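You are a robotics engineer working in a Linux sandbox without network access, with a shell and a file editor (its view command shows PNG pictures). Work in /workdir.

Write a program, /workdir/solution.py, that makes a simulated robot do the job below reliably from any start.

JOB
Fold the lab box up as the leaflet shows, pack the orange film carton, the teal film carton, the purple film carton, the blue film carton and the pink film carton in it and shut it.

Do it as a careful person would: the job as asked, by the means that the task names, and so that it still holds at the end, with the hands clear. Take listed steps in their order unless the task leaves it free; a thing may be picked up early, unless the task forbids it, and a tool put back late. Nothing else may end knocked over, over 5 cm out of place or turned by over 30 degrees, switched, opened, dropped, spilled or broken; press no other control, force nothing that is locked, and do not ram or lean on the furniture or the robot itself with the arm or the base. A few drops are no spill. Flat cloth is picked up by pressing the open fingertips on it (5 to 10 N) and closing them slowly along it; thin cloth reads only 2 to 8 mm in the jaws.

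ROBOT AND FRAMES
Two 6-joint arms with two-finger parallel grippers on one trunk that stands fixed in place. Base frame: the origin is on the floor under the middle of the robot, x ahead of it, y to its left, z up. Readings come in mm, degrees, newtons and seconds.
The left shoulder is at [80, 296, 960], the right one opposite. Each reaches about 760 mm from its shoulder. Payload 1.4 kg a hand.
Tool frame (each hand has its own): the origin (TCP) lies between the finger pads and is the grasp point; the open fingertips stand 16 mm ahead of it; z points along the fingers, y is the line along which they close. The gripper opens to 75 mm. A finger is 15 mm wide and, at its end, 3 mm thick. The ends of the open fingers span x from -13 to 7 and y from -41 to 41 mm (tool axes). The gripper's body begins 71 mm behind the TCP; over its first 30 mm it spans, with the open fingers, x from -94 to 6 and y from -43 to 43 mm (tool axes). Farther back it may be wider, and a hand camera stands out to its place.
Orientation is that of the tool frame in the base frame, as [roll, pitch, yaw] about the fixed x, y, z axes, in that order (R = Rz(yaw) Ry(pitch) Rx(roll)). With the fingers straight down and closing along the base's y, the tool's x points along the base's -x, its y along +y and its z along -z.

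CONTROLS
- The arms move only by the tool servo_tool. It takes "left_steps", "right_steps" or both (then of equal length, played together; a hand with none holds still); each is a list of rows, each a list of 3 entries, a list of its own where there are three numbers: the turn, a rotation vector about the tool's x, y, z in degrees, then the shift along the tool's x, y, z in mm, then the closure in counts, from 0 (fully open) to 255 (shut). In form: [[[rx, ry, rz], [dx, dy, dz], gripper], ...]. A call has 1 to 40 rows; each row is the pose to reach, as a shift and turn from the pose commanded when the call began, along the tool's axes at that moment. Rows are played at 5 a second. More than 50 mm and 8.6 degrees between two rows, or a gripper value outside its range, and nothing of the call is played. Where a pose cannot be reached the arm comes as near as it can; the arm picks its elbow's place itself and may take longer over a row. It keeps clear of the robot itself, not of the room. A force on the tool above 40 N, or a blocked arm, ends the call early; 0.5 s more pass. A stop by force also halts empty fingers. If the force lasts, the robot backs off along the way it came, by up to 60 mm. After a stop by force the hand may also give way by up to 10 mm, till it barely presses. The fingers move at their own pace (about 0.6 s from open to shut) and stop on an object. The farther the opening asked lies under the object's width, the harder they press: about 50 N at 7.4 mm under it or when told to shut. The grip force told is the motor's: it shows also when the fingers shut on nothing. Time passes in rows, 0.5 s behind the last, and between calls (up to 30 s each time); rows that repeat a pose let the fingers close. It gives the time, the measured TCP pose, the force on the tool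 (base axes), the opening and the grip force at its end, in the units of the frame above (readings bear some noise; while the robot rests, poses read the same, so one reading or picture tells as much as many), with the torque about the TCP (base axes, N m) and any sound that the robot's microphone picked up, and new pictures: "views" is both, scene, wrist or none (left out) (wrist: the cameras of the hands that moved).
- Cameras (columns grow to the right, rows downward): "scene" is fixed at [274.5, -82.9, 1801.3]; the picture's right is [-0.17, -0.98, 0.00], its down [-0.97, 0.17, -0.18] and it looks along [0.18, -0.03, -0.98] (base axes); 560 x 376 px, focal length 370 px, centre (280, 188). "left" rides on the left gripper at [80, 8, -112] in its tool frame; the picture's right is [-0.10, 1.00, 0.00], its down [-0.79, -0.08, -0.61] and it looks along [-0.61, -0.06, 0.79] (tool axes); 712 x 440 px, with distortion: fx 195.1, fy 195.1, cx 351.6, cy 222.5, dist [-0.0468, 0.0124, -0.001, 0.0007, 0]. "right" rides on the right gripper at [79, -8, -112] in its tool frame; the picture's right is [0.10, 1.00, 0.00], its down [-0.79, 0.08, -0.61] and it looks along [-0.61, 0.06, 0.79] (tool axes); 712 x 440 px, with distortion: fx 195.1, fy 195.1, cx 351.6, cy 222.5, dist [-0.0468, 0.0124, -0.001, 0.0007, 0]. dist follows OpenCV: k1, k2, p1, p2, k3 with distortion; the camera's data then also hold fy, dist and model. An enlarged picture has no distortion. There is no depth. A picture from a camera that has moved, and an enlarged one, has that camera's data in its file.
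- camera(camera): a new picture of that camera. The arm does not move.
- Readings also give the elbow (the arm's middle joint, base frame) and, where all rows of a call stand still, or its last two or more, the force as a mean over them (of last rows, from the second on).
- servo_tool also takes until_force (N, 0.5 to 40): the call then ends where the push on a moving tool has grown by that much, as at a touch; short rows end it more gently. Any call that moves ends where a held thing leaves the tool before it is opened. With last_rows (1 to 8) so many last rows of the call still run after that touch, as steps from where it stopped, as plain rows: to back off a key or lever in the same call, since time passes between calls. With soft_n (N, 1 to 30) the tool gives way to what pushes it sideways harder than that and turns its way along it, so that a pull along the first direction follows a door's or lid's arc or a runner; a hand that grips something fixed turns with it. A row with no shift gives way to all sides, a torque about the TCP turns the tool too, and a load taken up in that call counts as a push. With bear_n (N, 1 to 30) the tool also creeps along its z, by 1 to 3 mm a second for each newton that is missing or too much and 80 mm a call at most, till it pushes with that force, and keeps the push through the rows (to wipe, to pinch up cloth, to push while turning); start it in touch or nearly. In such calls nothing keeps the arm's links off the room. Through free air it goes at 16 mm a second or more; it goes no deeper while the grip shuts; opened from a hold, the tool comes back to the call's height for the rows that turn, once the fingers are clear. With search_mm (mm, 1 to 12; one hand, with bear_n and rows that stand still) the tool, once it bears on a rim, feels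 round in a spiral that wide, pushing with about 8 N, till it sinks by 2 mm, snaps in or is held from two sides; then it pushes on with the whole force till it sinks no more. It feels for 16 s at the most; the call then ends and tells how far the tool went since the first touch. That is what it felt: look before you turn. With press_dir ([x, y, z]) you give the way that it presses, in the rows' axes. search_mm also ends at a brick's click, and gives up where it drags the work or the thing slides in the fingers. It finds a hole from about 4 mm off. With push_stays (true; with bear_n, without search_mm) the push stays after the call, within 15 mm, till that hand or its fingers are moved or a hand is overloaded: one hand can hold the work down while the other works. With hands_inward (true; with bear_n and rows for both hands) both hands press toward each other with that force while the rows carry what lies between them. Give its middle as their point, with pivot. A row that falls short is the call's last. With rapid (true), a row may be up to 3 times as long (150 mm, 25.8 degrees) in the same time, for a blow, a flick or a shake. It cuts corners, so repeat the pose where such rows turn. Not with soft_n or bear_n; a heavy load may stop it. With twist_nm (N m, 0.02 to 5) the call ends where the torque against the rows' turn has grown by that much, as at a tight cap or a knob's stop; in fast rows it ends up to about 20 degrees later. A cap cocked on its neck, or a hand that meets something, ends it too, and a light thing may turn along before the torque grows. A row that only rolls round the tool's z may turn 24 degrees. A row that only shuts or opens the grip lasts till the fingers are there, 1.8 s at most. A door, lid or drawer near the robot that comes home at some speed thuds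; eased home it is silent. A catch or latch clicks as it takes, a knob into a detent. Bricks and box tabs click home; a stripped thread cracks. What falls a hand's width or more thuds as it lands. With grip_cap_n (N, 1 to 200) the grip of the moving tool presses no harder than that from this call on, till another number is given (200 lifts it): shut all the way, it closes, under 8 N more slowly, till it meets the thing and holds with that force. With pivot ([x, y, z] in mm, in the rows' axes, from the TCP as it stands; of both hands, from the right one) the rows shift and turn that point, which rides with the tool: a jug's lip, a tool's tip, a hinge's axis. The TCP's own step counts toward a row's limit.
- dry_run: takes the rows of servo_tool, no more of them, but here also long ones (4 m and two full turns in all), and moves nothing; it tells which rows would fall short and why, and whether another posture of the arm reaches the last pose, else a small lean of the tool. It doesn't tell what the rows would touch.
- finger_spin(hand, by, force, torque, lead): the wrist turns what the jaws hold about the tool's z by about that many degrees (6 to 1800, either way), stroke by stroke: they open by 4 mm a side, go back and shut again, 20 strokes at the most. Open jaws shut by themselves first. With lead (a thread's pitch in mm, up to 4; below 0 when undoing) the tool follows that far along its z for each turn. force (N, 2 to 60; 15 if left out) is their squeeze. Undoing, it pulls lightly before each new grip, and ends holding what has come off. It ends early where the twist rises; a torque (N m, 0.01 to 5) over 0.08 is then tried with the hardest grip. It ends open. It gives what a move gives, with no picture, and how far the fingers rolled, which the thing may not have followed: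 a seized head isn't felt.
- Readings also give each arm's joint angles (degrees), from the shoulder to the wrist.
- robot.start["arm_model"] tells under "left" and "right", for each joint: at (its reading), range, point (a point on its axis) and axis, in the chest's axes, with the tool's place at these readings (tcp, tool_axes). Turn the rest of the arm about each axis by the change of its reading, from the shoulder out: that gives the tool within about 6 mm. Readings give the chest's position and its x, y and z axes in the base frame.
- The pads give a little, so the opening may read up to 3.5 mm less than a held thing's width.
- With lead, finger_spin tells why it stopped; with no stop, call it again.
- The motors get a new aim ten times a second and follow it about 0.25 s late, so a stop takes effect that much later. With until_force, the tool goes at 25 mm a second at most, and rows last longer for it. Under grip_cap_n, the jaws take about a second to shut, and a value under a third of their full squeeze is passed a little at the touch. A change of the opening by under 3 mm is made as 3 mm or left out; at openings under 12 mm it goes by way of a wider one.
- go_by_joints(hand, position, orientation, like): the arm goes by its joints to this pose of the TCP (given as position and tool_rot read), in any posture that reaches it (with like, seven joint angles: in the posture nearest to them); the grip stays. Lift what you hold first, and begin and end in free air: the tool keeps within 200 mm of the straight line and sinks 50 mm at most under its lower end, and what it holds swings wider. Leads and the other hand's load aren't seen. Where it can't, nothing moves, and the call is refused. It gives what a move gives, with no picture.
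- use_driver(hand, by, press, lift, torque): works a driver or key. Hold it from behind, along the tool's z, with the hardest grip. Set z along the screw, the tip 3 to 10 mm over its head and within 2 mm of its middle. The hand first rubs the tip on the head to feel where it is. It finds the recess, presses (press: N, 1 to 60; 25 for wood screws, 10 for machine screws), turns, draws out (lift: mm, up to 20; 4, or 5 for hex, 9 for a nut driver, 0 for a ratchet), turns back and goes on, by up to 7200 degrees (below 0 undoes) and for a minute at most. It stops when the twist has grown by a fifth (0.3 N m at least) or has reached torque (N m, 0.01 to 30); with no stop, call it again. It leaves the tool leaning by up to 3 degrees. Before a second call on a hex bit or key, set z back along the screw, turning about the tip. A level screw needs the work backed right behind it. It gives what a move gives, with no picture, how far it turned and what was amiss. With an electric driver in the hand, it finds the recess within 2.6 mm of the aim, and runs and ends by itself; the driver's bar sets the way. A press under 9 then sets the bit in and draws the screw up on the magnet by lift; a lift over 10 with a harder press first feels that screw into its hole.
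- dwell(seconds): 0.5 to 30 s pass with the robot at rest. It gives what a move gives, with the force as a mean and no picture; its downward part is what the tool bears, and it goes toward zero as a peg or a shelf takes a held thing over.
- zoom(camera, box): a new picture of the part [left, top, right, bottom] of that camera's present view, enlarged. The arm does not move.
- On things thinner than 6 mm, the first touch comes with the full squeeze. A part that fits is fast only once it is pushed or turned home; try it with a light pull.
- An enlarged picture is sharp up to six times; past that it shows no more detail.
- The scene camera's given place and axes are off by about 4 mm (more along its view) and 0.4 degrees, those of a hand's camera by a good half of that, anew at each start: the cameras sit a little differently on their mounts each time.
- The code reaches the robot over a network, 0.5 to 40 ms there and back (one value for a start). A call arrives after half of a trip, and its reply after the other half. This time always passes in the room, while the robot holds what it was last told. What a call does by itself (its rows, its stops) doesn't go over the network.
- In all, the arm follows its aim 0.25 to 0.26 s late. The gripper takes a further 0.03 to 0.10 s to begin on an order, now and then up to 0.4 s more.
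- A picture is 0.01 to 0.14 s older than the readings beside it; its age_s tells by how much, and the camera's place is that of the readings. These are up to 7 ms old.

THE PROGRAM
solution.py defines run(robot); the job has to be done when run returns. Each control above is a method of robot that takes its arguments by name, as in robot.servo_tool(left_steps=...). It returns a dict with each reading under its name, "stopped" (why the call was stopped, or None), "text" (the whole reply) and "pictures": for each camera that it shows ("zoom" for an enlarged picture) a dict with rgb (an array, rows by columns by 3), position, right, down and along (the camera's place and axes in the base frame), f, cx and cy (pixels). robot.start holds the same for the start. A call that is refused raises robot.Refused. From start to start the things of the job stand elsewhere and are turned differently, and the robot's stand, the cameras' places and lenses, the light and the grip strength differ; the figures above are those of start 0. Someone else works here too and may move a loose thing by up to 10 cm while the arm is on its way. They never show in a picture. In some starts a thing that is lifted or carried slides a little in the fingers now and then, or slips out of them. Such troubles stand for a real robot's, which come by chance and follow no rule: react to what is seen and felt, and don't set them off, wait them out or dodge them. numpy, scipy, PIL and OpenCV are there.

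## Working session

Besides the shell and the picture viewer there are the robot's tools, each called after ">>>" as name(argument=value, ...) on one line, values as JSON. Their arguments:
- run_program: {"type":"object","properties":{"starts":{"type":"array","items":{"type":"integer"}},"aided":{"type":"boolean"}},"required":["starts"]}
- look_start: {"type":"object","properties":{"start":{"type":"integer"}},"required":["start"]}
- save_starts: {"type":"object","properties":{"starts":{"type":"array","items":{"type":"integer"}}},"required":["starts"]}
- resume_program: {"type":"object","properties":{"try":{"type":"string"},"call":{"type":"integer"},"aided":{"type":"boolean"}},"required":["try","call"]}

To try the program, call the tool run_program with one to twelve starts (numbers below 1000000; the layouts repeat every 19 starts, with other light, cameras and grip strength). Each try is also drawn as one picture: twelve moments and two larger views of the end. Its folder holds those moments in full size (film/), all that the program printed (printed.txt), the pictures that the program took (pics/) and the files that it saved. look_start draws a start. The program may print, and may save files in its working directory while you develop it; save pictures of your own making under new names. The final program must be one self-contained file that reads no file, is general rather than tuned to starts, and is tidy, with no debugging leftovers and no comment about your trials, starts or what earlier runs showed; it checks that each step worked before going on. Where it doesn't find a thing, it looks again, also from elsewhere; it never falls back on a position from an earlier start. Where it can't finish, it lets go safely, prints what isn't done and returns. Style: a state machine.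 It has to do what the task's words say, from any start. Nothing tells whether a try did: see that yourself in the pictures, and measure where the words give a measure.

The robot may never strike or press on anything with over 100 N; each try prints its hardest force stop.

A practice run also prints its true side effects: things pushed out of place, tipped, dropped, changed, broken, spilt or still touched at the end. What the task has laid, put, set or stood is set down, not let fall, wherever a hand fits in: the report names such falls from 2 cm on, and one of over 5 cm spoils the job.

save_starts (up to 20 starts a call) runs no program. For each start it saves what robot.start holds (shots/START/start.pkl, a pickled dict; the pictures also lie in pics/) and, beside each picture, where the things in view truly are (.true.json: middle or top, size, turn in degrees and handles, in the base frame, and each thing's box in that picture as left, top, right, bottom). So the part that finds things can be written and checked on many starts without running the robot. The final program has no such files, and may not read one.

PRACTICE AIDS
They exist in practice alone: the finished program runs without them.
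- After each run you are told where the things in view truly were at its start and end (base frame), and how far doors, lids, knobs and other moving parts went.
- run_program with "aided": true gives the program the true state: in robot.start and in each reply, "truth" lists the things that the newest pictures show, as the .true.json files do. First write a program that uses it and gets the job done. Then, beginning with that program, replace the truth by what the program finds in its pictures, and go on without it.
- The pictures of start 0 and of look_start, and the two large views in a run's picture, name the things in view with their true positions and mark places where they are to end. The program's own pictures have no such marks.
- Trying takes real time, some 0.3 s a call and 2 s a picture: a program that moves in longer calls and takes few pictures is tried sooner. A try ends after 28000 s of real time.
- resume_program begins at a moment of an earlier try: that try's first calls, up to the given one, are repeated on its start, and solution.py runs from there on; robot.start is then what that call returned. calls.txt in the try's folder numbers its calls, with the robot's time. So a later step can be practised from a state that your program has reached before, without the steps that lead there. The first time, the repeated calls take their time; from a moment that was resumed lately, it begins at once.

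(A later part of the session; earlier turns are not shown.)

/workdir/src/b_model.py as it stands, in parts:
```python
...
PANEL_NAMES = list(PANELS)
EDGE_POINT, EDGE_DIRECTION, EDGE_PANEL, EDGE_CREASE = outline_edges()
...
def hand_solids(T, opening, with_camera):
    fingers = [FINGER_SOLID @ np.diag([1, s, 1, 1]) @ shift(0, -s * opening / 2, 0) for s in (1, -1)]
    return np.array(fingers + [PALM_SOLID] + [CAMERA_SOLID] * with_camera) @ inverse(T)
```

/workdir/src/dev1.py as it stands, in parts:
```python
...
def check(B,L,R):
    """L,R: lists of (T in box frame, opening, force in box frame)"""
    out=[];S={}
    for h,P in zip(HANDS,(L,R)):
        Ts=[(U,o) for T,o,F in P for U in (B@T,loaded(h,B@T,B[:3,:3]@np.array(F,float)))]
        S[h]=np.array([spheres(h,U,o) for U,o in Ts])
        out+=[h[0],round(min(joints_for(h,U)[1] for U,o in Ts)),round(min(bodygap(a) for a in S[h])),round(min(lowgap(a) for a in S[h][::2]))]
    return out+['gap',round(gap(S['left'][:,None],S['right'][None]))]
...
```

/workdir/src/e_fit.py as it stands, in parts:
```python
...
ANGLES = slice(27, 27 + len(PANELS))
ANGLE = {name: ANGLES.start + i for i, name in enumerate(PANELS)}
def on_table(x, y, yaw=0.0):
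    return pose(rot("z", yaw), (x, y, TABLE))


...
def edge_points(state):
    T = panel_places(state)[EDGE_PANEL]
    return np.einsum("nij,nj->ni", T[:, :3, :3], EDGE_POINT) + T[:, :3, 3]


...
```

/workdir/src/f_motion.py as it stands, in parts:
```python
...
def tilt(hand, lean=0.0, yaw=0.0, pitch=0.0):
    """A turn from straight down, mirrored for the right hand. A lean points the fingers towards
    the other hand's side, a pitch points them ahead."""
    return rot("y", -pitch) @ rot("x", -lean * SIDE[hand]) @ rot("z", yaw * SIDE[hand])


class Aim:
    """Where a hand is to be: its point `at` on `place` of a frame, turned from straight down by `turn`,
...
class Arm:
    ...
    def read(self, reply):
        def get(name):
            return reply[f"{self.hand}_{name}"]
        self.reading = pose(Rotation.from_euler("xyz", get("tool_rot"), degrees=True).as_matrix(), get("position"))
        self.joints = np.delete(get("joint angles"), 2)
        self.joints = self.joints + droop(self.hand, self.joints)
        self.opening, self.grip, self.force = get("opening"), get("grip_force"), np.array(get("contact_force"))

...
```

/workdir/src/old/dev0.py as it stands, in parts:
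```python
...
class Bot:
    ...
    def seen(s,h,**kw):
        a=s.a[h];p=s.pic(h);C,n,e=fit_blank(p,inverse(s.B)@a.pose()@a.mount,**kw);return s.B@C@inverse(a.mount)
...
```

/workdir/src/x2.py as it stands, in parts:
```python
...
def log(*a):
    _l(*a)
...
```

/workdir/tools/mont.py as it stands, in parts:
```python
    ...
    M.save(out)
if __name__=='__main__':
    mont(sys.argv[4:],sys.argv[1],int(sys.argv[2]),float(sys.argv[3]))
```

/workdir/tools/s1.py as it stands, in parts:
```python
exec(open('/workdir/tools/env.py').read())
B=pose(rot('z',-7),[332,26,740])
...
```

```bash
cd /workdir && cat src/z_job.py; cat mk; cat lg; cat src/dev0.py src/dev1.py
```

```text
# ---------------------------------------------------------------- the job, as a state machine

BLANK_AT, TRAY_AT, LID_AT, FAR_WING_AT, PACK_AT = (346, 45), (370, 40), (360, 100), (325, 100), (345, 20)
# Where the box and the hands come lower than a carton's top while the box is folded, as x and y ranges.
WORK_AREAS = (((150, 505), (-265, 230)), ((150, 538), (-80, 60)), ((230, 420), (230, 360)), ((150, 300), (-380, 0)))
OPEN_BOX = {"floor": 0, "back": 35, "lid": 0, "flap": 60}   # the creases that are not square while it is packed


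class Job:
    """Each state does one step, checks it and names the next state. After trouble it is entered anew."""

    def __init__(self, robot):
        self.rig = Rig(robot)
        self.sight = Sight(self.rig)
        self.folder, self.packer = Folder(self.rig, self.sight), Packer(self.rig, self.sight)
        self.handled = []

    def run(self, state="survey"):
        troubles, reason = 0, "it took too many steps"
        for _ in range(90):
            try:
                state, troubles = getattr(self, state)(), 0
            except Trouble as trouble:
                troubles, reason = troubles + 1, trouble
                self.withdraw()
            if state == "done":
                print("The box is folded, packed and shut.")
                return
            if troubles == 4:
                break
        self.withdraw()
        print(f"Not done: '{state.replace('_', ' ')}' and all that follows it, because {reason}.")

    def withdraw(self):
        """Put down what is held, let go of the box and take both hands away."""
        with suppress(Trouble):
            self.packer.unload()
        for hand in sorted(HANDS, key=lambda hand: -self.rig.arms[hand].aim.force[2]):
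            arm = self.rig.arms[hand]
            for _ in range(3):
                with suppress(Trouble):
                    self.rig.move(hand, *[Aim.of(arm.pose, arm.opening + 14 * (arm.grip > 3 and arm.opening > 1))] * 4, grip_cap_n=200)
                    self.rig.rest(hand, self.packer.clear_height())
                    break

    def survey(self):
        """Find the blank and the cartons, and learn each arm's errors from views of the blank."""
        rig, sight, views = self.rig, self.sight, []
        for hand in HANDS:
            rig.jump(hand, pose(DOWN, (300, 300 * SIDE[hand], 980)))
        for hand in HANDS:
            overview, *others = self.packer.survey_aims(hand)
            for aim in (overview, *others):
                rig.travel(hand, aim)
                if sight.look(hand, moved=0, turned_by=180):
                    views.append(sight.last)
                    break
            else:
                raise Trouble("the blank is not to be seen")
            self.measure_mount(hand)
            closer = [Aim(np.eye(4), np.multiply(place, (1, SIDE[hand], 1)), tilt(hand, *turn), WIDEST) for place, turn in (
                ((390, 70, 830), (0, -75)), ((350, 170, 850), (40, 0)), ((340, 110, 860), (15, 60)), ((330, 110, 880), (0, -20, 30)))]
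            for aim in closer + others:
                rig.travel(hand, aim)
                if sight.look(hand, moved=0):
                    views.append(sight.last)
            rig.rest(hand)
        views = [(view, sight.redone(view, state)) for view, state in views]
        for name in CARTONS:
            self.packer.cartons[name] = find_carton([(view.picture, view.camera(state)) for view, state in views], name)
            if self.packer.cartons[name] is None:
                self.packer.search([name])
        self.packer.table = TableMap(views, panel_corners(sight.state), [corners_of(*item) for item in self.packer.cartons.items()])
        return "clear_space"

    def measure_mount(self, hand):
        """Find the camera's place on the hand from its view of the fingertips over the card."""
        arm, found = self.rig.arms[hand], []
        for along in ((90, 60, 20) if hand == "left" else (-190, -150, -60)):
            x, y, _ = apply(self.sight.box, (20, along, 0))
            T = Aim(np.eye(4), (max(x - 45, 290), y, TABLE + 65), np.eye(3), WIDEST).pose
            self.rig.travel(hand, Aim.of(raised(hand, T, 0), WIDEST), 60)
            picture = Picture(self.rig.call("zoom", camera=hand, box=[275, 155, 430, 250])["pictures"]["zoom"])
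            mount = mount_from_fingertips(picture, arm.mount, WIDEST)
            if mount is not None and np.linalg.norm(mount - arm.mount) < 10:
                found.append(mount)
        if found:
            arm.mount = np.median(found, axis=0)

    def blank_on_its_way(self):
        steps = np.repeat([self.sight.state], 8, axis=0)
        steps[:, PLACE] = np.linspace(self.sight.state[PLACE], (*BLANK_AT, 0), 8)
        return footprint([np.vstack(panel_corners(state)) for state in steps])

    def clear_space(self):
        """Move the cartons that lie where the box is to be folded, and those that it would put out of reach.
        A carton for which its hand finds no room is laid in the middle, for the other hand."""
        packer, open_box = self.packer, self.sight.state.copy()
        open_box[PLACE], open_box[ANGLES] = (*PACK_AT, 0), [OPEN_BOX.get(name, 90) for name in PANELS]
        barred = footprint([list(product(*area)) for area in WORK_AREAS]) | widened(self.blank_on_its_way(), 10)
        middle = footprint([list(product((300, 450), (-80, 80)))])
        packer.search(list(packer.lost))
        in_the_way = [name for name, T in packer.cartons.items() if (footprint([corners_of(name, T)]) & barred).any()]
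        awkward = [name for name, T in packer.cartons.items() if not packer.handy(name, open_box)(T)]
        for name, cells in [*product(in_the_way, [widened(barred, 8)]), *product(in_the_way, [~middle]),
                            *product(awkward, [widened(barred, 8)])]:
            plan = packer.plan_move(name, cells, open_box)
            if plan:
                packer.move(name, *plan)
                return "clear_space"
        if in_the_way:
            packer.lost.update(in_the_way)
            raise Trouble("there is no room to fold the box")
        return "place_blank"

    def place_blank(self):
        return "lift_sides" if self.folder.slide(*BLANK_AT) else "clear_space"

    def lift_sides(self):
        self.rig.rest("right")
        self.folder.inspect("left", "tray")
        for name in ("far side", "near side"):
            self.folder.lift("left", name)
        return "fold_sides"

    def fold_sides(self):
        folder = self.folder
        for name, place, pinned in (("far side", BLANK_AT, (-8, 50, CARD)), ("near side", TRAY_AT, (25, 58, CARD))):
            if folder.angle(name) < 80:
                folder.slide(*place, tolerance=12)
                self.rig.rest("right")
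                folder.hold("left", pinned, 36, -90, 25)
                folder.set_crease(name, 85, 156, folder.lay_over)
        return "fold_ears"

    def fold_ears(self):
        folder = self.folder
        for hand, holder, end in (("right", "left", "back"), ("left", "right", "front")):
            self.rig.rest(hand)
            folder.hold(holder, (-4, 50 * SIDE[holder], CARD), 33, -90)
            for name, top in ((f"far {end} ear", 130), (f"near {end} ear", 138)):
                folder.set_crease(name, 78, top, folder.swing_ear)
        for name in ("far side", "near side"):
            folder.set_crease(name, 82, 106, folder.nudge_side)
        return "roll_front_wall"

    def roll_front_wall(self):
        folder = self.folder
        if not self.rig.arms["right"].aim.force.any():
            folder.hold("right", (-4, -50, CARD), 33, -90)
        folder.inspect("left", "front")
        folder.lift("left", "inner", 11)
        clicks = self.rig.clicks
        folder.roll_front()
        if not folder.press_tabs(clicks):
            raise Trouble("the tabs did not click")
        self.sight.expect({"front": 90, "rim": 88, "inner": 92, "far side": 90, "near side": 90,
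                           "far front ear": 90, "near front ear": 90}, 1)
        folder.inspect("left", "front")
        return "square_back_ears"

    def square_back_ears(self):
        """The sides are firm now. The back wall can rise only if the ears are out of its way."""
        folder, ears = self.folder, ("far back ear", "near back ear")
        self.rig.rest("left")
        self.rig.rest("right")
        folder.hold("left", (0, 68, 49), 45, 0, 18)
        folder.inspect("right", "tray", {name: about(folder.angle(name), 20, 20) for name in ears})
        for name, top in zip(ears, (133, 142)):
            folder.set_crease(name, 86, top, folder.swing_ear)
        return "crease_lid"

    def crease_lid(self):
        """Crease the flap and the wings while the lid still lies on the table."""
        folder = self.folder
        for place, panels in ((LID_AT, [("flap", 58, 112), ("near wing", 87, 150)]), (FAR_WING_AT, [("far wing", 87, 147)])):
            if all(folder.angle(name) > least - 6 for name, least, *_ in panels):
                continue
            folder.carry(*place)
            self.rig.rest("left")
            folder.inspect("right", "flap")
            for name, *_ in panels:
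                folder.lift("right", name)
            self.rig.rest("right")
            folder.hold("left", (0, -150, CARD), 35, -20)
            for panel in panels:
                folder.set_crease(*panel, folder.lay_over)
        return "raise_back_wall"

    def raise_back_wall(self):
        self.folder.carry(*PACK_AT)
        self.folder.inspect("right", "near wing")
        self.rig.rest("right")
        self.folder.set_crease("back", 25, 90, self.folder.bend_back_wall)
        return "pack"

    def pack(self):
        """Pack one carton, the long ones first; or else lay one where it can be packed from."""
        packer = self.packer
        packer.search(list(packer.lost))
        left = [name for name in CARTONS if name not in packer.packed]
        if not left:
            return "shut"
        due = [name for name in left if CARTONS[name][0] == CARTONS[left[0]][0]]
        barred = widened(footprint(panel_corners(self.sight.state)), 30)
        options = [(packer.pack, name, packer.plan_packing) for name in due]
        options += [(packer.move, name, lambda name: packer.plan_move(name, barred, self.sight.state))
                    for name in sorted(left, key=self.handled.count)]
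        for act, name, planner in options:
            plan = planner(name)
            if plan:
                self.handled.append(name)
                act(name, *plan)
                return "pack"
        packer.lost.update(left)
        raise Trouble("a carton is out of reach")

    def shut(self):
        folder = self.folder
        self.rig.rest("right", OVER_LID)
        folder.tuck_flap(folder.bring_lid_over())
        folder.press_lid()
        self.rig.rest("right", OVER_LID)
        self.sight.expect({"back": 88, "flap": 85})
        folder.inspect("left", "front", {"lid": (10, 98)})
        self.rig.rest("left")
        if folder.angle("lid") < 89:
            self.sight.expect({"back": 37})
            raise Trouble("the lid does not stay shut")
        return "done"


def run(robot):
    Job(robot).run()
#!/bin/bash
# ./mk 'STOP="x";FROM="074_start5@100"' [extra.py]
cd /workdir; cat src/[a-z]_*.py src/dev0.py src/dev1.py > solution.py; echo "$1" >> solution.py; [ -n "$2" ] && cat src/$2.py >> solution.py; python3 -m py_compile solution.py
#!/usr/bin/env python3
import sys,glob,re,os
os.chdir('/workdir');n=sys.argv[1] if len(sys.argv)>1 else sorted(os.listdir('runs'))[-1][:3]
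for d in sorted(glob.glob('runs/%s*'%n)):
    if '_' in n and not d.endswith(n): continue
    o='== '+d[5:]
    for l in open(d+'/log.txt'):
        l=re.sub(r'\s+',' ',l.strip());m=re.match(r'look \d+ . (0\.9\d|1\.00) \d+ ([A-Za-z].*)',l)
        l=l.replace('go>','').replace('the held thing left the tool; CPM','LEFT').replace('stopped in row','row')
        if m: o+=' '+m[2]+';'
        elif re.match('(lay|ear) ',l): o+=' >'+l.split()[2]
        elif l.startswith('pick'): o+=' '+l.replace('cost ','c').replace(' 740','')+';'
        else: o+='\n'+l
    print(o)

import pickle, time, sys, os, traceback, copy
np.set_printoptions(precision=1,suppress=True,linewidth=200)
LOG=open('log.txt','w');VERB=0;STOP=FROM=None;FATAL=True
def log(*a): print(*a,file=LOG,flush=True)
NAMES={'left side':'far side','right side':'near side','front wall':'front','wall top':'rim','inner wall':'inner','back wall':'back','lid flap':'flap','lid':'lid','left lid wing':'far wing','right lid wing':'near wing','left front ear':'far front ear','right front ear':'near front ear','left back ear':'far back ear','right back ear':'near back ear'}
def ab(n): return n if ' ' not in n else ''.join(w[0] for w in n.split()).upper()
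class Spy:
    def __init__(s,robot): s.r=robot;s.start=robot.start;s.Refused=robot.Refused;s.n=0;s.t=0;s.ang={};s.things={};s.seen=[];s.G=np.eye(4);s.note(robot.start)
    def note(s,r):
        s.t=r.get('time_s',s.t)
        if r.get('truth'): s.seen=[NAMES[t['name'][8:]] for t in r['truth'] if t['name'][8:] in NAMES]
        for t in r.get('truth',[]):
            s.things[t['name']]=t
            if t['name'][8:] in NAMES: s.ang[NAMES[t['name'][8:]]]=t['now']
    def true(s,n):
        t=s.things.get(n if n=='lab box' else n+' film carton')
        return np.eye(4) if t is None else s.G@pose(rot('z',t['yaw']-180),t['centre'][:2]+[t['foot_top_z'][0]])
    def __getattr__(s,f):
        def call(**k):
            r=getattr(s.r,f)(**k);s.n+=1;s.note(r)
            for l in r['text'].split('\n'):
                if not l.startswith(('stops so','time','left_','right_','chest','left joints','right joints')) and f not in('camera','zoom','dry_run'): log('  TEXT',s.n,l.replace('the commanded pose is now the measured one','CPM').replace(', approached as far as the arm can','')[:170],where())
            return r
        return call
def where(tb=None): return '>'.join(f.name for f in (tb or traceback.extract_stack()) if f.name not in('_run_module_as_main','_run_code','_run_module_code','run_path','run','<module>','move_together','play','call','w','where','<lambda>','main','move','dplay'))[-70:]
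def brief(T,p=360): return np.r_[T[:3,3],wrap(yaw_of(T),p)].round().astype(int)
def wrapm(cls,name,after=None,before=None):
    f=getattr(cls,name)
    def w(self,*a,**k):
        if before: before(self,*a,**k)
        r=f(self,*a,**k)
        if after: after(self,r,*a,**k)
        return r
    setattr(cls,name,w)
def flat(o):
    if isinstance(o,(Job,Rig,Sight,Folder,Packer,Arm,Aim,TableMap)): return ('OBJ',type(o).__name__,{k:flat(v) for k,v in vars(o).items() if k not in('robot','last') and not(k in('rig','sight') and not isinstance(o,Job))})
    return {k:flat(v) for k,v in o.items()} if isinstance(o,dict) else o
def unflat(o):
    if isinstance(o,tuple) and len(o)==3 and isinstance(o[0],str) and o[0]=='OBJ':
        c=globals()[o[1]];x=c.__new__(c);vars(x).update({k:unflat(v) for k,v in o[2].items()});return x
    return {k:unflat(v) for k,v in o.items()} if isinstance(o,dict) else o
def save(tag,say=1):
    pickle.dump((flat(JOB),{k:v for k,v in vars(S).items() if k not in('r','start','Refused')},tag),open('st_%d.pkl'%S.n,'wb'));tag and say and log('#',tag,S.n,'t=%d'%S.t)
def restore(f,robot):
    global S,JOB
    j,s,tag=pickle.load(open(f,'rb'));S=Spy(robot);vars(S).update(s);JOB=unflat(j);JOB.rig.robot=S
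    for o in(JOB.sight,JOB.folder,JOB.packer): o.rig=JOB.rig
    JOB.folder.sight=JOB.packer.sight=JOB.sight;return tag
class Halt(Exception): pass
def overlay(view,state,k=2):
    im=cv2.resize(np.clip(255*(view.picture.rgb/np.percentile(view.picture.rgb,98))**.7,0,255).astype(np.uint8),None,fx=k,fy=k,interpolation=cv2.INTER_CUBIC)
    e=view.visible(state)
    if len(e[0]):
        u=view.locate(state,e[0])[1];g=view.strength(state,e,np.array([0.]))[:,0]
        for p,o,v in zip(u,e[1],g): cv2.circle(im,tuple(np.int32(((p+.5)*k-.5)*8)),7,((0,255,0) if o else (0,200,255)) if v>.4 else ((255,0,0) if o else (0,0,255)),-1,cv2.LINE_AA,3)
    return im
def packpic(p): return {**vars(p),'rgb':cv2.imencode('.png',p.rgb.astype(np.uint8))[1]}
def loadpic(d): p=Picture.__new__(Picture);vars(p).update(d);p.rgb=np.float32(cv2.imdecode(p.rgb,1));return p
def load_look(f):
    import types
    d=pickle.load(open(f,'rb'))
    return BoxView(loadpic(d['p']),d['hand'],{h:types.SimpleNamespace(joints=q,opening=o,mount=d['mount']) for h,(q,o) in d['postures'].items()}),d
def instrument():
    pre={}
    def b(self,hand,*a,**k): pre.update(prior=self.state.copy(),cov=self.covariance.copy(),old=dict(self.postures),args=(a,k))
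    def a(self,ok,hand,loose=None,*a,**k):
        view,state=self.last;loose=loose or {}
        pickle.dump(dict(pre,pic=0,p=packpic(view.picture),hand=hand,mount=view.mount,postures=view.postures,state=state,ang=dict(S.ang),seen=S.seen,things=S.things,G=S.G,where=where()),open('look_%d.pkl'%S.n,'wb'))
        g,n=view.agreement(state);d=brief(inverse(S.true('lab box'))@on_table(*state[PLACE]))[[0,1,3]]*bool(S.things)
        bad=['%s %.0f/%s'%(ab(k),state[ANGLE[k]],'%.0f'%S.ang[k] if k in S.seen else '?') for k in PANELS if k in loose or k in S.seen and abs(state[ANGLE[k]]-S.ang[k])>6 and k not in('rim','inner')]
        if VERB or bad or g<.7 or not ok or (abs(d).max()>6 and 'survey' not in where()): log('  look',S.n,hand[0],'' if ok else 'NO','%.2f'%g,n,d if abs(d).max()>3 else '',*bad)
    wrapm(Sight,'look',a,b)
    def enter(name):
        def f(self):
            if name=='clear_space' and S.things and np.allclose(S.G,np.eye(4)): S.G=self.sight.box@inverse(S.true('lab box'))
            save(name) if name!=pre.get('st') else save(name,0);pre['st']=name
            if name==STOP: raise Halt
        return f
    for n in 'clear_space place_blank lift_sides fold_sides fold_ears roll_front_wall square_back_ears crease_lid raise_back_wall pack shut'.split(): wrapm(Job,n,None,enter(n))
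    def tr(self):
        e=sys.exc_info()[1];log('TROUBLE',S.n,e,where(traceback.extract_tb(e.__traceback__)) if e else '')
        if FATAL: raise Halt
    wrapm(Job,'withdraw',None,tr)
    wrapm(Folder,'lay_over',None,lambda s,n,t:log(' lay',ab(n),round(t)))
    wrapm(Folder,'swing_ear',None,lambda s,n,t:log(' ear',ab(n),round(t)))
    wrapm(Packer,'pick',lambda s,r,n,g:r is None and log('  -> no','%.1f'%s.rig.arms[g.hand].opening),lambda s,n,g:log(' pick',S.n,n,g.hand[0],'cost',g.cost,brief(s.cartons[n])))
    def put(s,r,h,n,held,lo,fin):
        if S.things: S.camera(camera=h)
        e=brief(inverse(fin)@S.true(n),180)*bool(S.things)
        if not r or abs(e).max()>6: log('  put',S.n,r,brief(fin),e)
    wrapm(Packer,'put',put)
    def ih(s,r,h,n,held):
        a=s.rig.arms[h];pickle.dump(dict(p=packpic(pre['pic']),mount=a.mount,name=n,held=held,tool=a.pose,true=S.true(n),t=S.things.get(n+' film carton'),opening=a.opening),open('hand_%d.pkl'%S.n,'wb'))
        D=inverse(held)@r;e=brief(inverse(a.pose@r)@S.true(n),180)*bool(S.things)
        if abs(e).max()>7 or abs(D[:3,3]).max()>5 or S.things and S.things[n+' film carton']['tilt']>4: log('  held',S.n,D[:3,3],turn_of(D[:3,:3]).round(),*((brief(inverse(a.pose@r)@S.true(n),180),S.things[n+' film carton']['tilt']) if S.things else ()))
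    wrapm(Rig,'picture',lambda s,r,c:pre.update(pic=r));wrapm(Packer,'in_hand',ih)
def run(robot):
    global S,JOB
    import glob;instrument()
    try:
        if not FROM: S=Spy(robot);JOB=Job(S);JOB.run()
        else:
            f='/workdir/runs/%s/st_%s.pkl'%tuple(FROM.split('@'));tag=restore(f,robot);JOB.rig.wait(.5);go(tag)
    except Halt: pass
    except Exception as e: log('CRASH',repr(e)[:300],[(f.name,f.lineno) for f in traceback.extract_tb(e.__traceback__)][1:])
    if S.things: S.camera(camera='scene')
    log('END',S.n,'t=%d'%S.t,*['%s %.0f'%(ab(k),v) for k,v in S.ang.items() if abs(v)>2])
def go(tag): JOB.run(tag)
_S=pickle.load(open('/workdir/view/col.pkl','rb'))[0];_S[1]=(0,-44,0,-110,27);_S[:,4]=np.maximum(_S[:,4],2)
_I=_S[:,0].astype(int);_d=np.flatnonzero(_I==1);_J=np.r_[_I,_I[_d]+1];_X=_S[np.r_[np.arange(len(_I)),_d],1:]
def spheres(h,T,o):
    q=joints_for(h,T)[0];_,P,X=chain(h,q);s=SIDE[h]
    F=[T@np.diag([1,s,1,1.])]+[T@shift(0,k*o/2,0)@np.diag([1,k,1,1.]) for k in(1,-1)]
    z=T[:3,2];x=X[4]*-s;F.append(pose(np.c_[x,np.cross(z,x),z],P[4]))
    z=unit(P[4]-P[3]);F.append(pose(np.c_[x,np.cross(z,x),z],P[4]))
    z=unit(P[3]-P[2]);y=X[3];F.append(pose(np.c_[np.cross(y,z),y,z],P[3]));F=np.array(F)[_J]
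    return np.einsum('kij,kj->ki',F[:,:3,:3],_X[:,:3])+F[:,:3,3]
def gap(a,b): return (np.linalg.norm(a[...,:,None,:]-b[...,None,:,:],axis=-1)-_X[:,3][:,None]-_X[:,3]).min()
def bodygap(a):
    k=_J<5;a=a[k];r=_X[k,3]
    return min((np.hypot(np.maximum(a[:,0]-163,0),np.maximum(abs(a[:,2]-841)-21,0))-r).min(),(np.hypot(a[:,0]-60,abs(a[:,1])-300)-60-r)[_J[k]<3].min())
def loaded(h,T,F,at=(0,0,16)):
    q=joints_for(h,T)[0];U,pts,axs=chain(h,q);return forward(h,q+np.degrees(np.cross(axs,apply(U,at)-pts)@np.array(F)/1000/STIFFNESS))
def lowgap(a): return (a[:,2]-_X[:,3]-740)[(_J==0)|(_J>2)].min()

def check(B,L,R):
    """L,R: lists of (T in box frame, opening, force in box frame)"""
    out=[];S={}
    for h,P in zip(HANDS,(L,R)):
        Ts=[(U,o) for T,o,F in P for U in (B@T,loaded(h,B@T,B[:3,:3]@np.array(F,float)))]
        S[h]=np.array([spheres(h,U,o) for U,o in Ts])
        out+=[h[0],round(min(joints_for(h,U)[1] for U,o in Ts)),round(min(bodygap(a) for a in S[h])),round(min(lowgap(a) for a in S[h][::2]))]
    return out+['gap',round(gap(S['left'][:,None],S['right'][None]))]
_play=Rig.play
def dplay(self,rows,options):
    worst={}
    for row in rows[::2]+rows[-1:]:
        for k in (0,1):
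            Ts={h:((row[h][0] if k else row[h][1].pose),row[h][1].opening) if h in row else ((a.command if k else a.pose),a.opening) for h,a in self.arms.items()}
            Sp={h:spheres(h,*Ts[h]) for h in HANDS}
            v={'gap':gap(*Sp.values())-8,'body':min(bodygap(Sp[h]) for h in row)-5,'joint':min(joints_for(h,Ts[h][0])[1] for h in row)-2,'low':99 if k else min(lowgap(Sp[h]) for h in row)-15}
            for n in v: worst[n]=min(worst.get(n,99),v[n])
    bad={n:round(v) for n,v in worst.items() if v<(-7 if n=='gap' else -1)}
    if bad: log('  TIGHT',S.n+1,bad,where())
    return _play(self,rows,options)
Rig.play=dplay
def trace(fn,names,hands='l',cam='left'):
    """log after each move inside function fn"""
    def a(rig,r,*a,**k):
        w=where()
        if not any(f in w for f in fn.split()) or 'travel' in w: return
        S.camera(camera=cam);B=inverse(S.true('lab box'));o=[]
        for h in HANDS:
            if h[0] in hands: m=rig.arms[h];o+=[h[0],apply(B@m.aim.pose,m.aim.at).round().astype(int),apply(B@m.pose,m.aim.at).round().astype(int),'o%.0f'%m.opening,m.force.round().astype(int)]
        save(None);log('  ',S.n,[round(S.ang[n]) if n in S.seen else None for n in names],*o,brief(S.true('lab box'))[[0,1,3]])
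    wrapm(Rig,'move_together',a)
```

```bash
cd /workdir && cat > lg <<'E'
#!/usr/bin/env python3
# ./lg [NNN|NNN_startK] [maxchars] [from-state]
import sys,glob,re,os,collections
os.chdir('/workdir');n=sys.argv[1] if len(sys.argv)>1 and sys.argv[1]!='.' else sorted(os.listdir('runs'))[-1][:3]
cap=int(sys.argv[2]) if len(sys.argv)>2 else 1100
for d in sorted(glob.glob('runs/%s*'%n)):
    if '_' in n and not d.endswith(n): continue
    if not os.path.exists(d+'/log.txt'): print('==',d,'no log');continue
    o='';cnt=collections.Counter();on=len(sys.argv)<4;seen=collections.Counter()
    for l in open(d+'/log.txt'):
        l=re.sub(r'\s+',' ',l.strip()).replace('[ ','[');m=re.match(r'look \d+ . (0\.9\d|1\.00) \d+ ([A-Za-z].*)',l)
        if l.startswith('#'):
            if cnt: o+=' {'+', '.join('%s x%d'%kv for kv in cnt.items())+'}'
            cnt.clear();seen.clear()
            on=on or sys.argv[3] in l
        if not on: cnt.clear();continue
        l=l.replace('go>','').replace('the held thing left the tool; CPM','LEFT').replace('stopped in row','row')
        if l.startswith('TIGHT'): cnt['TIGHT '+'/'.join(re.findall(r"'(\w+)'",l))+' '+l.split()[-1].split('>')[-1]]+=1
        elif 'out of reach' in l and l.startswith('TEXT'): cnt[('MEET ' if 'meet' in l else 'reach ')+l.split()[-1].split('>')[-1]]+=1
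        elif m:
            bad=[x for x in re.findall(r'(\w+) (-?\d+)/(-?\d+|\?)',m[2]) if x[2]!='?' and abs(int(x[1])-int(x[2]))>5]
            o+=' '+(m[2] if bad or cap>3000 else '.')+(';' if bad or cap>3000 else '')
        elif re.match('(lay|ear) ',l): o+=' >'+l.split()[2]
        elif l.startswith('pick'): o+=' '+l.replace('cost ','c').replace(' 740','').replace('pick ','')+';'
        elif l.startswith('#'): o+='\n'+re.sub(r' t=\d+','',l)
        else:
            k=l.split()[0];seen[k]+=1
            if k=='look' and seen[k]>3 and cap<=3000: cnt['look']+=1
            else: o+=(' ' if l.startswith('->') else '\n')+l
    if cnt: o+=' {'+', '.join('%s x%d'%kv for kv in cnt.items())+'}'
    if len(o)>cap: o=o[:cap*2//5]+' …… '+o[-cap*3//5:]
    print('== '+d[5:]+o)
E
./lg 097_start3; cat tools/env.py; cat src/x2.py src/x3.py; ls runs/097_start0 | head -30 | tr '\n' ' '; ls runs/097_start0/pics | wc -l
```

```text
== 097_start3
# clear_space 66 66 teal l c0 [476 235 126]; -> no 52.0 69 teal l c0 [477 255 125];
held 79 [-0.6 0. 0. ] [0. 0. 0.] [-11 12 -3 -2] 1
held 82 [-1.2 0. 0. ] [0. 0. 0.] [17 -1 -2 -2] 1
put 90 True [448 284 740 -90] [16 0 0 -2] 90 purple r c0 [522 -165 102]; 113 blue r c0 [479 -290 74]; 134 orange l c28 [585 68 15]; -> no 52.3 139 orange l c28 [594 86 17];
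held 147 [-1.5 0. 0. ] [0. 0. 0.] [-12 -17 -3 -2] 1
held 150 [0. 0. 0.] [0. 0. 0.]  …… ersist
TROUBLE 453 row 1 (left hand): the arm was blocked (hand on something outside); the commanded pose is now the measured one roll_front_wall>press_tabs>persist
look 462 r 0.86 117 front 92/52 front 92/52;
look 481 r 0.89 53 [-1 4 0] front 95/40 FFE 90/106 NFE 90/106
TROUBLE 495 a pose was out of reach roll_front_wall>press_tabs>persist
look 504 r 0.70 117 [-3 -6 -1] FS 90/79 FFE 90/84
TROUBLE 543 the tabs did not click roll_front_wall
TROUBLE 589 the tabs did not click roll_front_wall
TROUBLE 595 None
END 602 t=1255 FBE 81 FS 73 NBE 86 NFE 86 rim 39 front 33 inner 74 NS 84 FFE 84 {TIGHT gap persist x15, MEET persist x23, MEET withdraw x1, look x5}
import os,glob;os.chdir('/tmp')
for f in sorted(glob.glob('/workdir/src/[a-z]_*.py'))+['/workdir/src/dev0.py','/workdir/src/dev1.py']: exec(open(f).read())
os.chdir('/workdir')
FROM="082_start5@380";STOP="square_back_ears"
trace("persist",["front","rim","inner","far front ear","near front ear"],hands="lr")
_l=log;OUT=[]
def log(*a):
    _l(*a)
def _a(g,r,*a,**k):
    if a[-1].force[2]<-20: S.camera(camera='left');B=inverse(S.true('lab box'));OUT.append('%.0f+%.0f o%.1f F%.0f y%.0f|'%(S.ang['rim'],S.ang['inner'],g.arm.opening,g.arm.grip,apply(B@g.arm.pose,g.arm.aim.at)[1]))
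    elif OUT: _l(*OUT);OUT.clear()
wrapm(PanelGrip,'move',_a)
FROM="092_start5@472"
trace("go",["front","rim","inner"],hands="lr")
def go(tag):
    F=JOB.folder;R=JOB.rig
    def over(y, z, down=0,x=58,lean=54):
        return F.aim("right", (x, y, z), lean,15,0,(-8,-3.5,16), force=(0, 0, -down),pitch=-3)
    def st(): log(R.arms["left"].grip,[S.ang[k] for k in("front","rim","inner")])
    for l in (59,64,69):
        R.move("right",*[over(85,53,26,lean=l)]*4,pace=4);st()
calls.txt film.png hand_100.pkl hand_104.pkl hand_123.pkl hand_126.pkl hand_76.pkl hand_79.pkl log.txt look_17.pkl look_20.pkl look_23.pkl look_26.pkl look_29.pkl look_32.pkl look_37.pkl look_49.pkl look_5.pkl look_52.pkl look_55.pkl look_58.pkl look_61.pkl look_64.pkl printed.txt solution.py st_1023.pkl st_1048.pkl st_1073.pkl st_1098.pkl st_112.pkl 0ls: cannot access 'runs/097_start0/pics': No such file or directory
```

```bash
cd /workdir && cat > /tmp/v.py <<'E'
exec(open('/workdir/tools/env.py').read())
I=np.eye(4)
st=np.zeros(ANGLES.stop)
for n,a in {'front':90,'rim':80,'inner':90,'far side':90,'near side':90,'far front ear':90,'near front ear':90,'far back ear':80,'near back ear':80}.items(): st[ANGLE[n]]=a
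P=edge_points(st)-(0,0,740)
walls=P[(P[:,2]>10)&~np.isin(EDGE_PANEL,[PANEL_NAMES.index(k) for k in('inner','rim','front')])]
def clear(T,o=0,pts=walls):
    s=hand_solids(T,o,True);return round((s[...,:3]@pts.T+s[...,3:]).max(1).min())
for bx in (360,390):
  B=on_table(bx,40)
  for X1,yl,pl in((-50,0,0),(-50,0,8),(-40,-15,0),(45,0,0)):
    L=[(Aim(I,(X1,y,z),tilt('left',45,yl,pl),0).pose,0,F) for y,z,F in((135,20,(0,0,0)),(80,45,(0,-2,0)),(58,46,(0,0,-24)))]
    for X0,lean,yaw,pitch in((10,33,0,15),(20,33,0,25),(0,30,0,10),(-30,33,0,0),(10,33,-30,10),(10,33,30,10)):
        if (X1>0)!=(X0<-10): continue
        R=[(Aim(I,(X0,y,z),tilt('right',lean,yaw,pitch),0).pose,0,F) for y,z,F in((-10,12,(0,0,0)),(30,12,(0,0,0)),(64,12,(0,8,0)))]
        print(bx,X1,yl,pl,(X0,lean,yaw,pitch),*check(B,L,R),'walls',[clear(r[0]) for r in R])
E
python3 /tmp/v.py
```

```text
360 -50 0 0 (10, 33, 0, 15) l 41 26 41 r 61 79 53 gap 0 walls [15, 11, 4]
360 -50 0 0 (20, 33, 0, 25) l 41 26 41 r 55 76 51 gap -1 walls [18, 6, 3]
360 -50 0 0 (0, 30, 0, 10) l 41 26 41 r 65 76 59 gap 4 walls [12, 10, 5]
360 -50 0 0 (10, 33, -30, 10) l 41 26 41 r 66 106 63 gap -5 walls [13, 17, 0]
360 -50 0 0 (10, 33, 30, 10) l 41 26 41 r 43 91 52 gap 0 walls [-9, -9, 3]
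360 -50 0 8 (10, 33, 0, 15) l 34 4 42 r 61 79 53 gap -5 walls [15, 11, 4]
360 -50 0 8 (20, 33, 0, 25) l 34 4 42 r 55 76 51 gap -7 walls [18, 6, 3]
360 -50 0 8 (0, 30, 0, 10) l 34 4 42 r 65 76 59 gap -4 walls [12, 10, 5]
360 -50 0 8 (10, 33, -30, 10) l 34 4 42 r 66 106 63 gap -4 walls [13, 17, 0]
360 -50 0 8 (10, 33, 30, 10) l 34 4 42 r 43 91 52 gap 1 walls [-9, -9, 3]
360 -40 -15 0 (10, 33, 0, 15) l 43 39 43 r 61 79 53 gap -3 walls [15, 11, 4]
360 -40 -15 0 (20, 33, 0, 25) l 43 39 43 r 55 76 51 gap 2 walls [18, 6, 3]
360 -40 -15 0 (0, 30, 0, 10) l 43 39 43 r 65 76 59 gap -1 walls [12, 10, 5]
360 -40 -15 0 (10, 33, -30, 10) l 43 39 43 r 66 106 63 gap -1 walls [13, 17, 0]
360 -40 -15 0 (10, 33, 30, 10) l 43 39 43 r 43 91 52 gap 0 walls [-9, -9, 3]
360 45 0 0 (-30, 33, 0, 0) l 42 118 41 r 61 65 54 gap 3 walls [6, 12, 3]
390 -50 0 0 (10, 33, 0, 15) l 42 55 41 r 65 109 53 gap 1 walls [15, 11, 4]
390 -50 0 0 (20, 33, 0, 25) l 42 55 41 r 61 106 51 gap -2 walls [18, 6, 3]
390 -50 0 0 (0, 30, 0, 10) l 42 55 41 r 60 106 59 gap 5 walls [12, 10, 5]
390 -50 0 0 (10, 33, -30, 10) l 42 55 41 r 58 136 63 gap -6 walls [13, 17, 0]
390 -50 0 0 (10, 33, 30, 10) l 42 55 41 r 45 121 52 gap -1 walls [-9, -9, 3]
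390 -50 0 8 (10, 33, 0, 15) l 41 33 42 r 65 109 53 gap -3 walls [15, 11, 4]
390 -50 0 8 (20, 33, 0, 25) l 41 33 42 r 61 106 51 gap -6 walls [18, 6, 3]
390 -50 0 8 (0, 30, 0, 10) l 41 33 42 r 60 106 59 gap -4 walls [12, 10, 5]
390 -50 0 8 (10, 33, -30, 10) l 41 33 42 r 58 136 63 gap -2 walls [13, 17, 0]
390 -50 0 8 (10, 33, 30, 10) l 41 33 42 r 45 121 52 gap 0 walls [-9, -9, 3]
390 -40 -15 0 (10, 33, 0, 15) l 42 68 43 r 65 109 53 gap -3 walls [15, 11, 4]
390 -40 -15 0 (20, 33, 0, 25) l 42 68 43 r 61 106 51 gap 1 walls [18, 6, 3]
390 -40 -15 0 (0, 30, 0, 10) l 42 68 43 r 60 106 59 gap 0 walls [12, 10, 5]
390 -40 -15 0 (10, 33, -30, 10) l 42 68 43 r 58 136 63 gap -1 walls [13, 17, 0]
390 -40 -15 0 (10, 33, 30, 10) l 42 68 43 r 45 121 52 gap 2 walls [-9, -9, 3]
390 45 0 0 (-30, 33, 0, 0) l 42 147 41 r 60 95 54 gap 5 walls [6, 12, 3]
```

```bash
cd /workdir && cat > /tmp/v2.py <<'E'
exec(open('/workdir/tools/env.py').read())
print(np.c_[_J,_X].round(0))
E
python3 /tmp/v2.py; grep -h meet runs/097_start*/log.txt | sed 's/TEXT [0-9]*//' | cut -c1-200 | sort | uniq -c | sort -rn | head -8; cat tools/dry.py | head -30
```

```text
[[   0.   88.    7. -122.   15.]
 [   0.  -44.    0. -110.   27.]
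 [   0.  -52.  -10. -146.   18.]
 [   0.  -91.    9. -106.    5.]
 [   0.   34.   -1. -122.    6.]
 [   0.  -86.  -39.  -88.    7.]
 [   0.  -89.   33.  -76.    5.]
 [   0.  -43.  -38.  -57.    7.]
 [   0.  -45.   33.  -90.    5.]
 [   0.   -1.  -39.  -76.    7.]
 [   0.   -3.   53.  -76.    6.]
 [   0.   -6.   -6.  -80.    2.]
 [   1.    3.    6.   13.    4.]
 [   1.    1.   10.  -15.    6.]
 [   1.  -32.    4.  -11.    2.]
 [   1.   -2.    9.  -40.    3.]
 [   1.  -58.   11.  -29.    3.]
 [   1.   13.   28.  -59.    2.]
 [   1.  -29.   25.  -59.    4.]
 [   1.  -92.   20.  -59.    8.]
 [   3.   -6.   -1.    7.   30.]
 [   4.    8.   -1.   -0.   29.]
 [   4.  -24.   -0.  -15.   28.]
 [   4.  -72.   -0.    5.   30.]
 [   4.  -69.    1.  -20.   30.]
 [   4.   -0.    1.  -79.   48.]
 [   4.   -6.   -1.  -62.   47.]
 [   5.   -4.   -3.  -73.   30.]
 [   5.  -34.    2. -178.   49.]
 [   2.    3.    6.   13.    4.]
 [   2.    1.   10.  -15.    6.]
 [   2.  -32.    4.  -11.    2.]
 [   2.   -2.    9.  -40.    3.]
 [   2.  -58.   11.  -29.    3.]
 [   2.   13.   28.  -59.    2.]
 [   2.  -29.   25.  -59.    4.]
 [   2.  -92.   20.  -59.    8.]]
      5    right hand out of reach: row 1 (row 1: the arm would meet the other arm; short by 20.0 mm and 2.0 degrees) roll_front_wall>press_tabs>persist
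      2    right hand out of reach: row 14 (row 14: the arm would meet the other arm; short by 5.0 mm and 0.0 degrees) roll_front_wall>press_tabs>persist
      2    right hand out of reach: row 14 (row 14: the arm would meet the other arm; short by 3.0 mm and 0.0 degrees) roll_front_wall>press_tabs>persist
      2    right hand out of reach: row 13 (row 13: the arm would meet the other arm; short by 7.0 mm and 0.0 degrees) roll_front_wall>press_tabs>persist
      2    right hand out of reach: row 1 (row 1: the arm would meet the other arm; short by 15.0 mm and 2.0 degrees) roll_front_wall>press_tabs>persist
      2    left hand out of reach: row 1 (row 1: the arm would meet the other arm; short by 9.0 mm and 1.0 degrees) roll_front_wall>press_tabs>persist
      2    left hand out of reach: row 1 (row 1: the arm would meet the other arm; short by 7.0 mm and 1.0 degrees) roll_front_wall>press_tabs>persist
      1    right hand out of reach: row 9 (row 9: the arm would meet the other arm; short by 6.0 mm and 0.0 degrees) roll_front_wall>press_tabs>persist
exec(open('/workdir/tools/env.py').read())
import types
LAY=pickle.load(open('view/layouts.pkl','rb'));FULL=sys.argv[1]=='full'
seen={};LOW=[]
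def log(*a):
    if a[0]=='  TIGHT':
        for n,v in a[2].items(): seen.setdefault(a[3],{})[n]=min(v,seen.get(a[3],{}).get(n,0))
def setarm(a,T,o): a.joints=joints_for(a.hand,T)[0];a.reading=T;a.opening=max(o,HELD[0]);a.grip=30
HELD=[2.5]
HP=np.array([(x,y,z) for x,y,z in FINGER]);HP=np.array([a+(b-a)*s for a in HP for b in HP for s in(0,.25,.5)])
PP=np.array([(x,y,z) for x in(-94,14) for y in(-56,56) for z in range(-58,-160,-8)]+[(112,y,z) for y in(-24,24) for z in(-100,-120,-145)])
def _play(self,rows,options):
    for row in rows:
        for h,(T,aim) in row.items():
            if FULL:
                P=apply(aim.pose,np.vstack([PP]+[(HP+(0,aim.opening/2,0))*(1,s,1) for s in(1,-1)]))
                if PHASE[0]: LOW.append(P[P[:,2]<783])
            if any(f.name=='travel' for f in traceback.extract_stack()) and any_inside(hand_solids(aim.pose,aim.opening,True),edge_points(JOB.sight.state),1) and apply(aim.pose,TIP)[2]>770: seen.setdefault(where(),{})['BOX']=1
    for h,(T,aim) in rows[-1].items():
        a=self.arms[h];a.command,a.aim=T,aim;setarm(a,aim.pose,aim.opening)
    if options.get('grip_cap_n')==12: self.clicks+=1
    if 'grip_cap_n' in options: HELD[0]=33 if options['grip_cap_n']<12 else 2.5;a.opening=max(aim.opening,HELD[0])
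Rig.call=lambda *a,**k:{'stopped':None,'text':''}
def look(self,hand,loose=None,*a,**k):
    w=where()
    for n in loose or {}:
        self.state[ANGLE[n]]=min(self.angles[n]+14,40) if 'lift>' in w else {'flap':62,'back':33,'lid':0 if 'bend' in w else 65,'inner':7}.get(n,90)
    return True
Sight.look=look
Packer.camera_view=lambda *a:(0,0);Packer.in_hand=lambda s,h,n,held:held
```

```bash
cd /workdir && cat > /tmp/v.py <<'E'
exec(open('/workdir/tools/env.py').read())
from scipy.optimize import differential_evolution
I=np.eye(4)
st=np.zeros(ANGLES.stop)
for n,a in {'front':90,'rim':80,'inner':90,'far side':90,'near side':90,'far front ear':90,'near front ear':90,'far back ear':80,'near back ear':80}.items(): st[ANGLE[n]]=a
P=edge_points(st)-(0,0,740)
walls=P[(P[:,2]>10)&~np.isin(EDGE_PANEL,[PANEL_NAMES.index(k) for k in('inner','rim','front')])&(P[:,1]<60)]
front=P[(P[:,2]>40)&np.isin(EDGE_PANEL,[PANEL_NAMES.index(k) for k in('rim',)])]
def clear(T,o=0,pts=walls):
    s=hand_solids(T,o,True);return (s[...,:3]@pts.T+s[...,3:]).max(1).min()
B=on_table(375,40)
def ev(p,show=0):
    X1,ll,yl,pl,X0,lean,yaw,pitch=p
    L=[(Aim(I,(X1,y,z),tilt('left',ll,yl,pl),0).pose,0,F) for y,z,F in((62,48,(0,0,-24)),)]
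    R=[(Aim(I,(X0,y,z),tilt('right',lean,yaw,pitch),0).pose,0,F) for y,z,F in((64,12,(0,5,0)),)]
    c=check(B,L,R);w=clear(R[0][0]);f=clear(R[0][0],0,front)
    if show: print(np.round(p),*c,round(w),round(f))
    return -c[-1]+3*max(8-w,0)+3*max(4-f,0)+2*sum(max(15-v,0) for v in c[1:4]+c[5:8])+.03*(abs(yl)+abs(pl)+abs(yaw)+abs(pitch))
if __name__=='__main__':
  for b in ([(-60,-20),(42,52),(-20,20),(-8,8),(0,65),(20,45),(-60,60),(-30,40)],[(20,60),(42,52),(-20,20),(-8,8),(-65,0),(20,45),(-60,60),(-30,40)]):
    r=differential_evolution(ev,b,maxiter=25,popsize=8,seed=1,polish=False);ev(r.x,1)
E
time python3 /tmp/v.py
```

```text
[-58.  52.   6.   8.  28.  34.  15.  27.] l 35 17 56 r 64 93 43 gap 25 8 7
[ 60.  49.   5.  -8. -34.  35.  -0.  30.] l 38 165 60 r 56 37 46 gap 59 8 5
real	0m7.526s
user	0m7.227s
sys	0m0.074s
```

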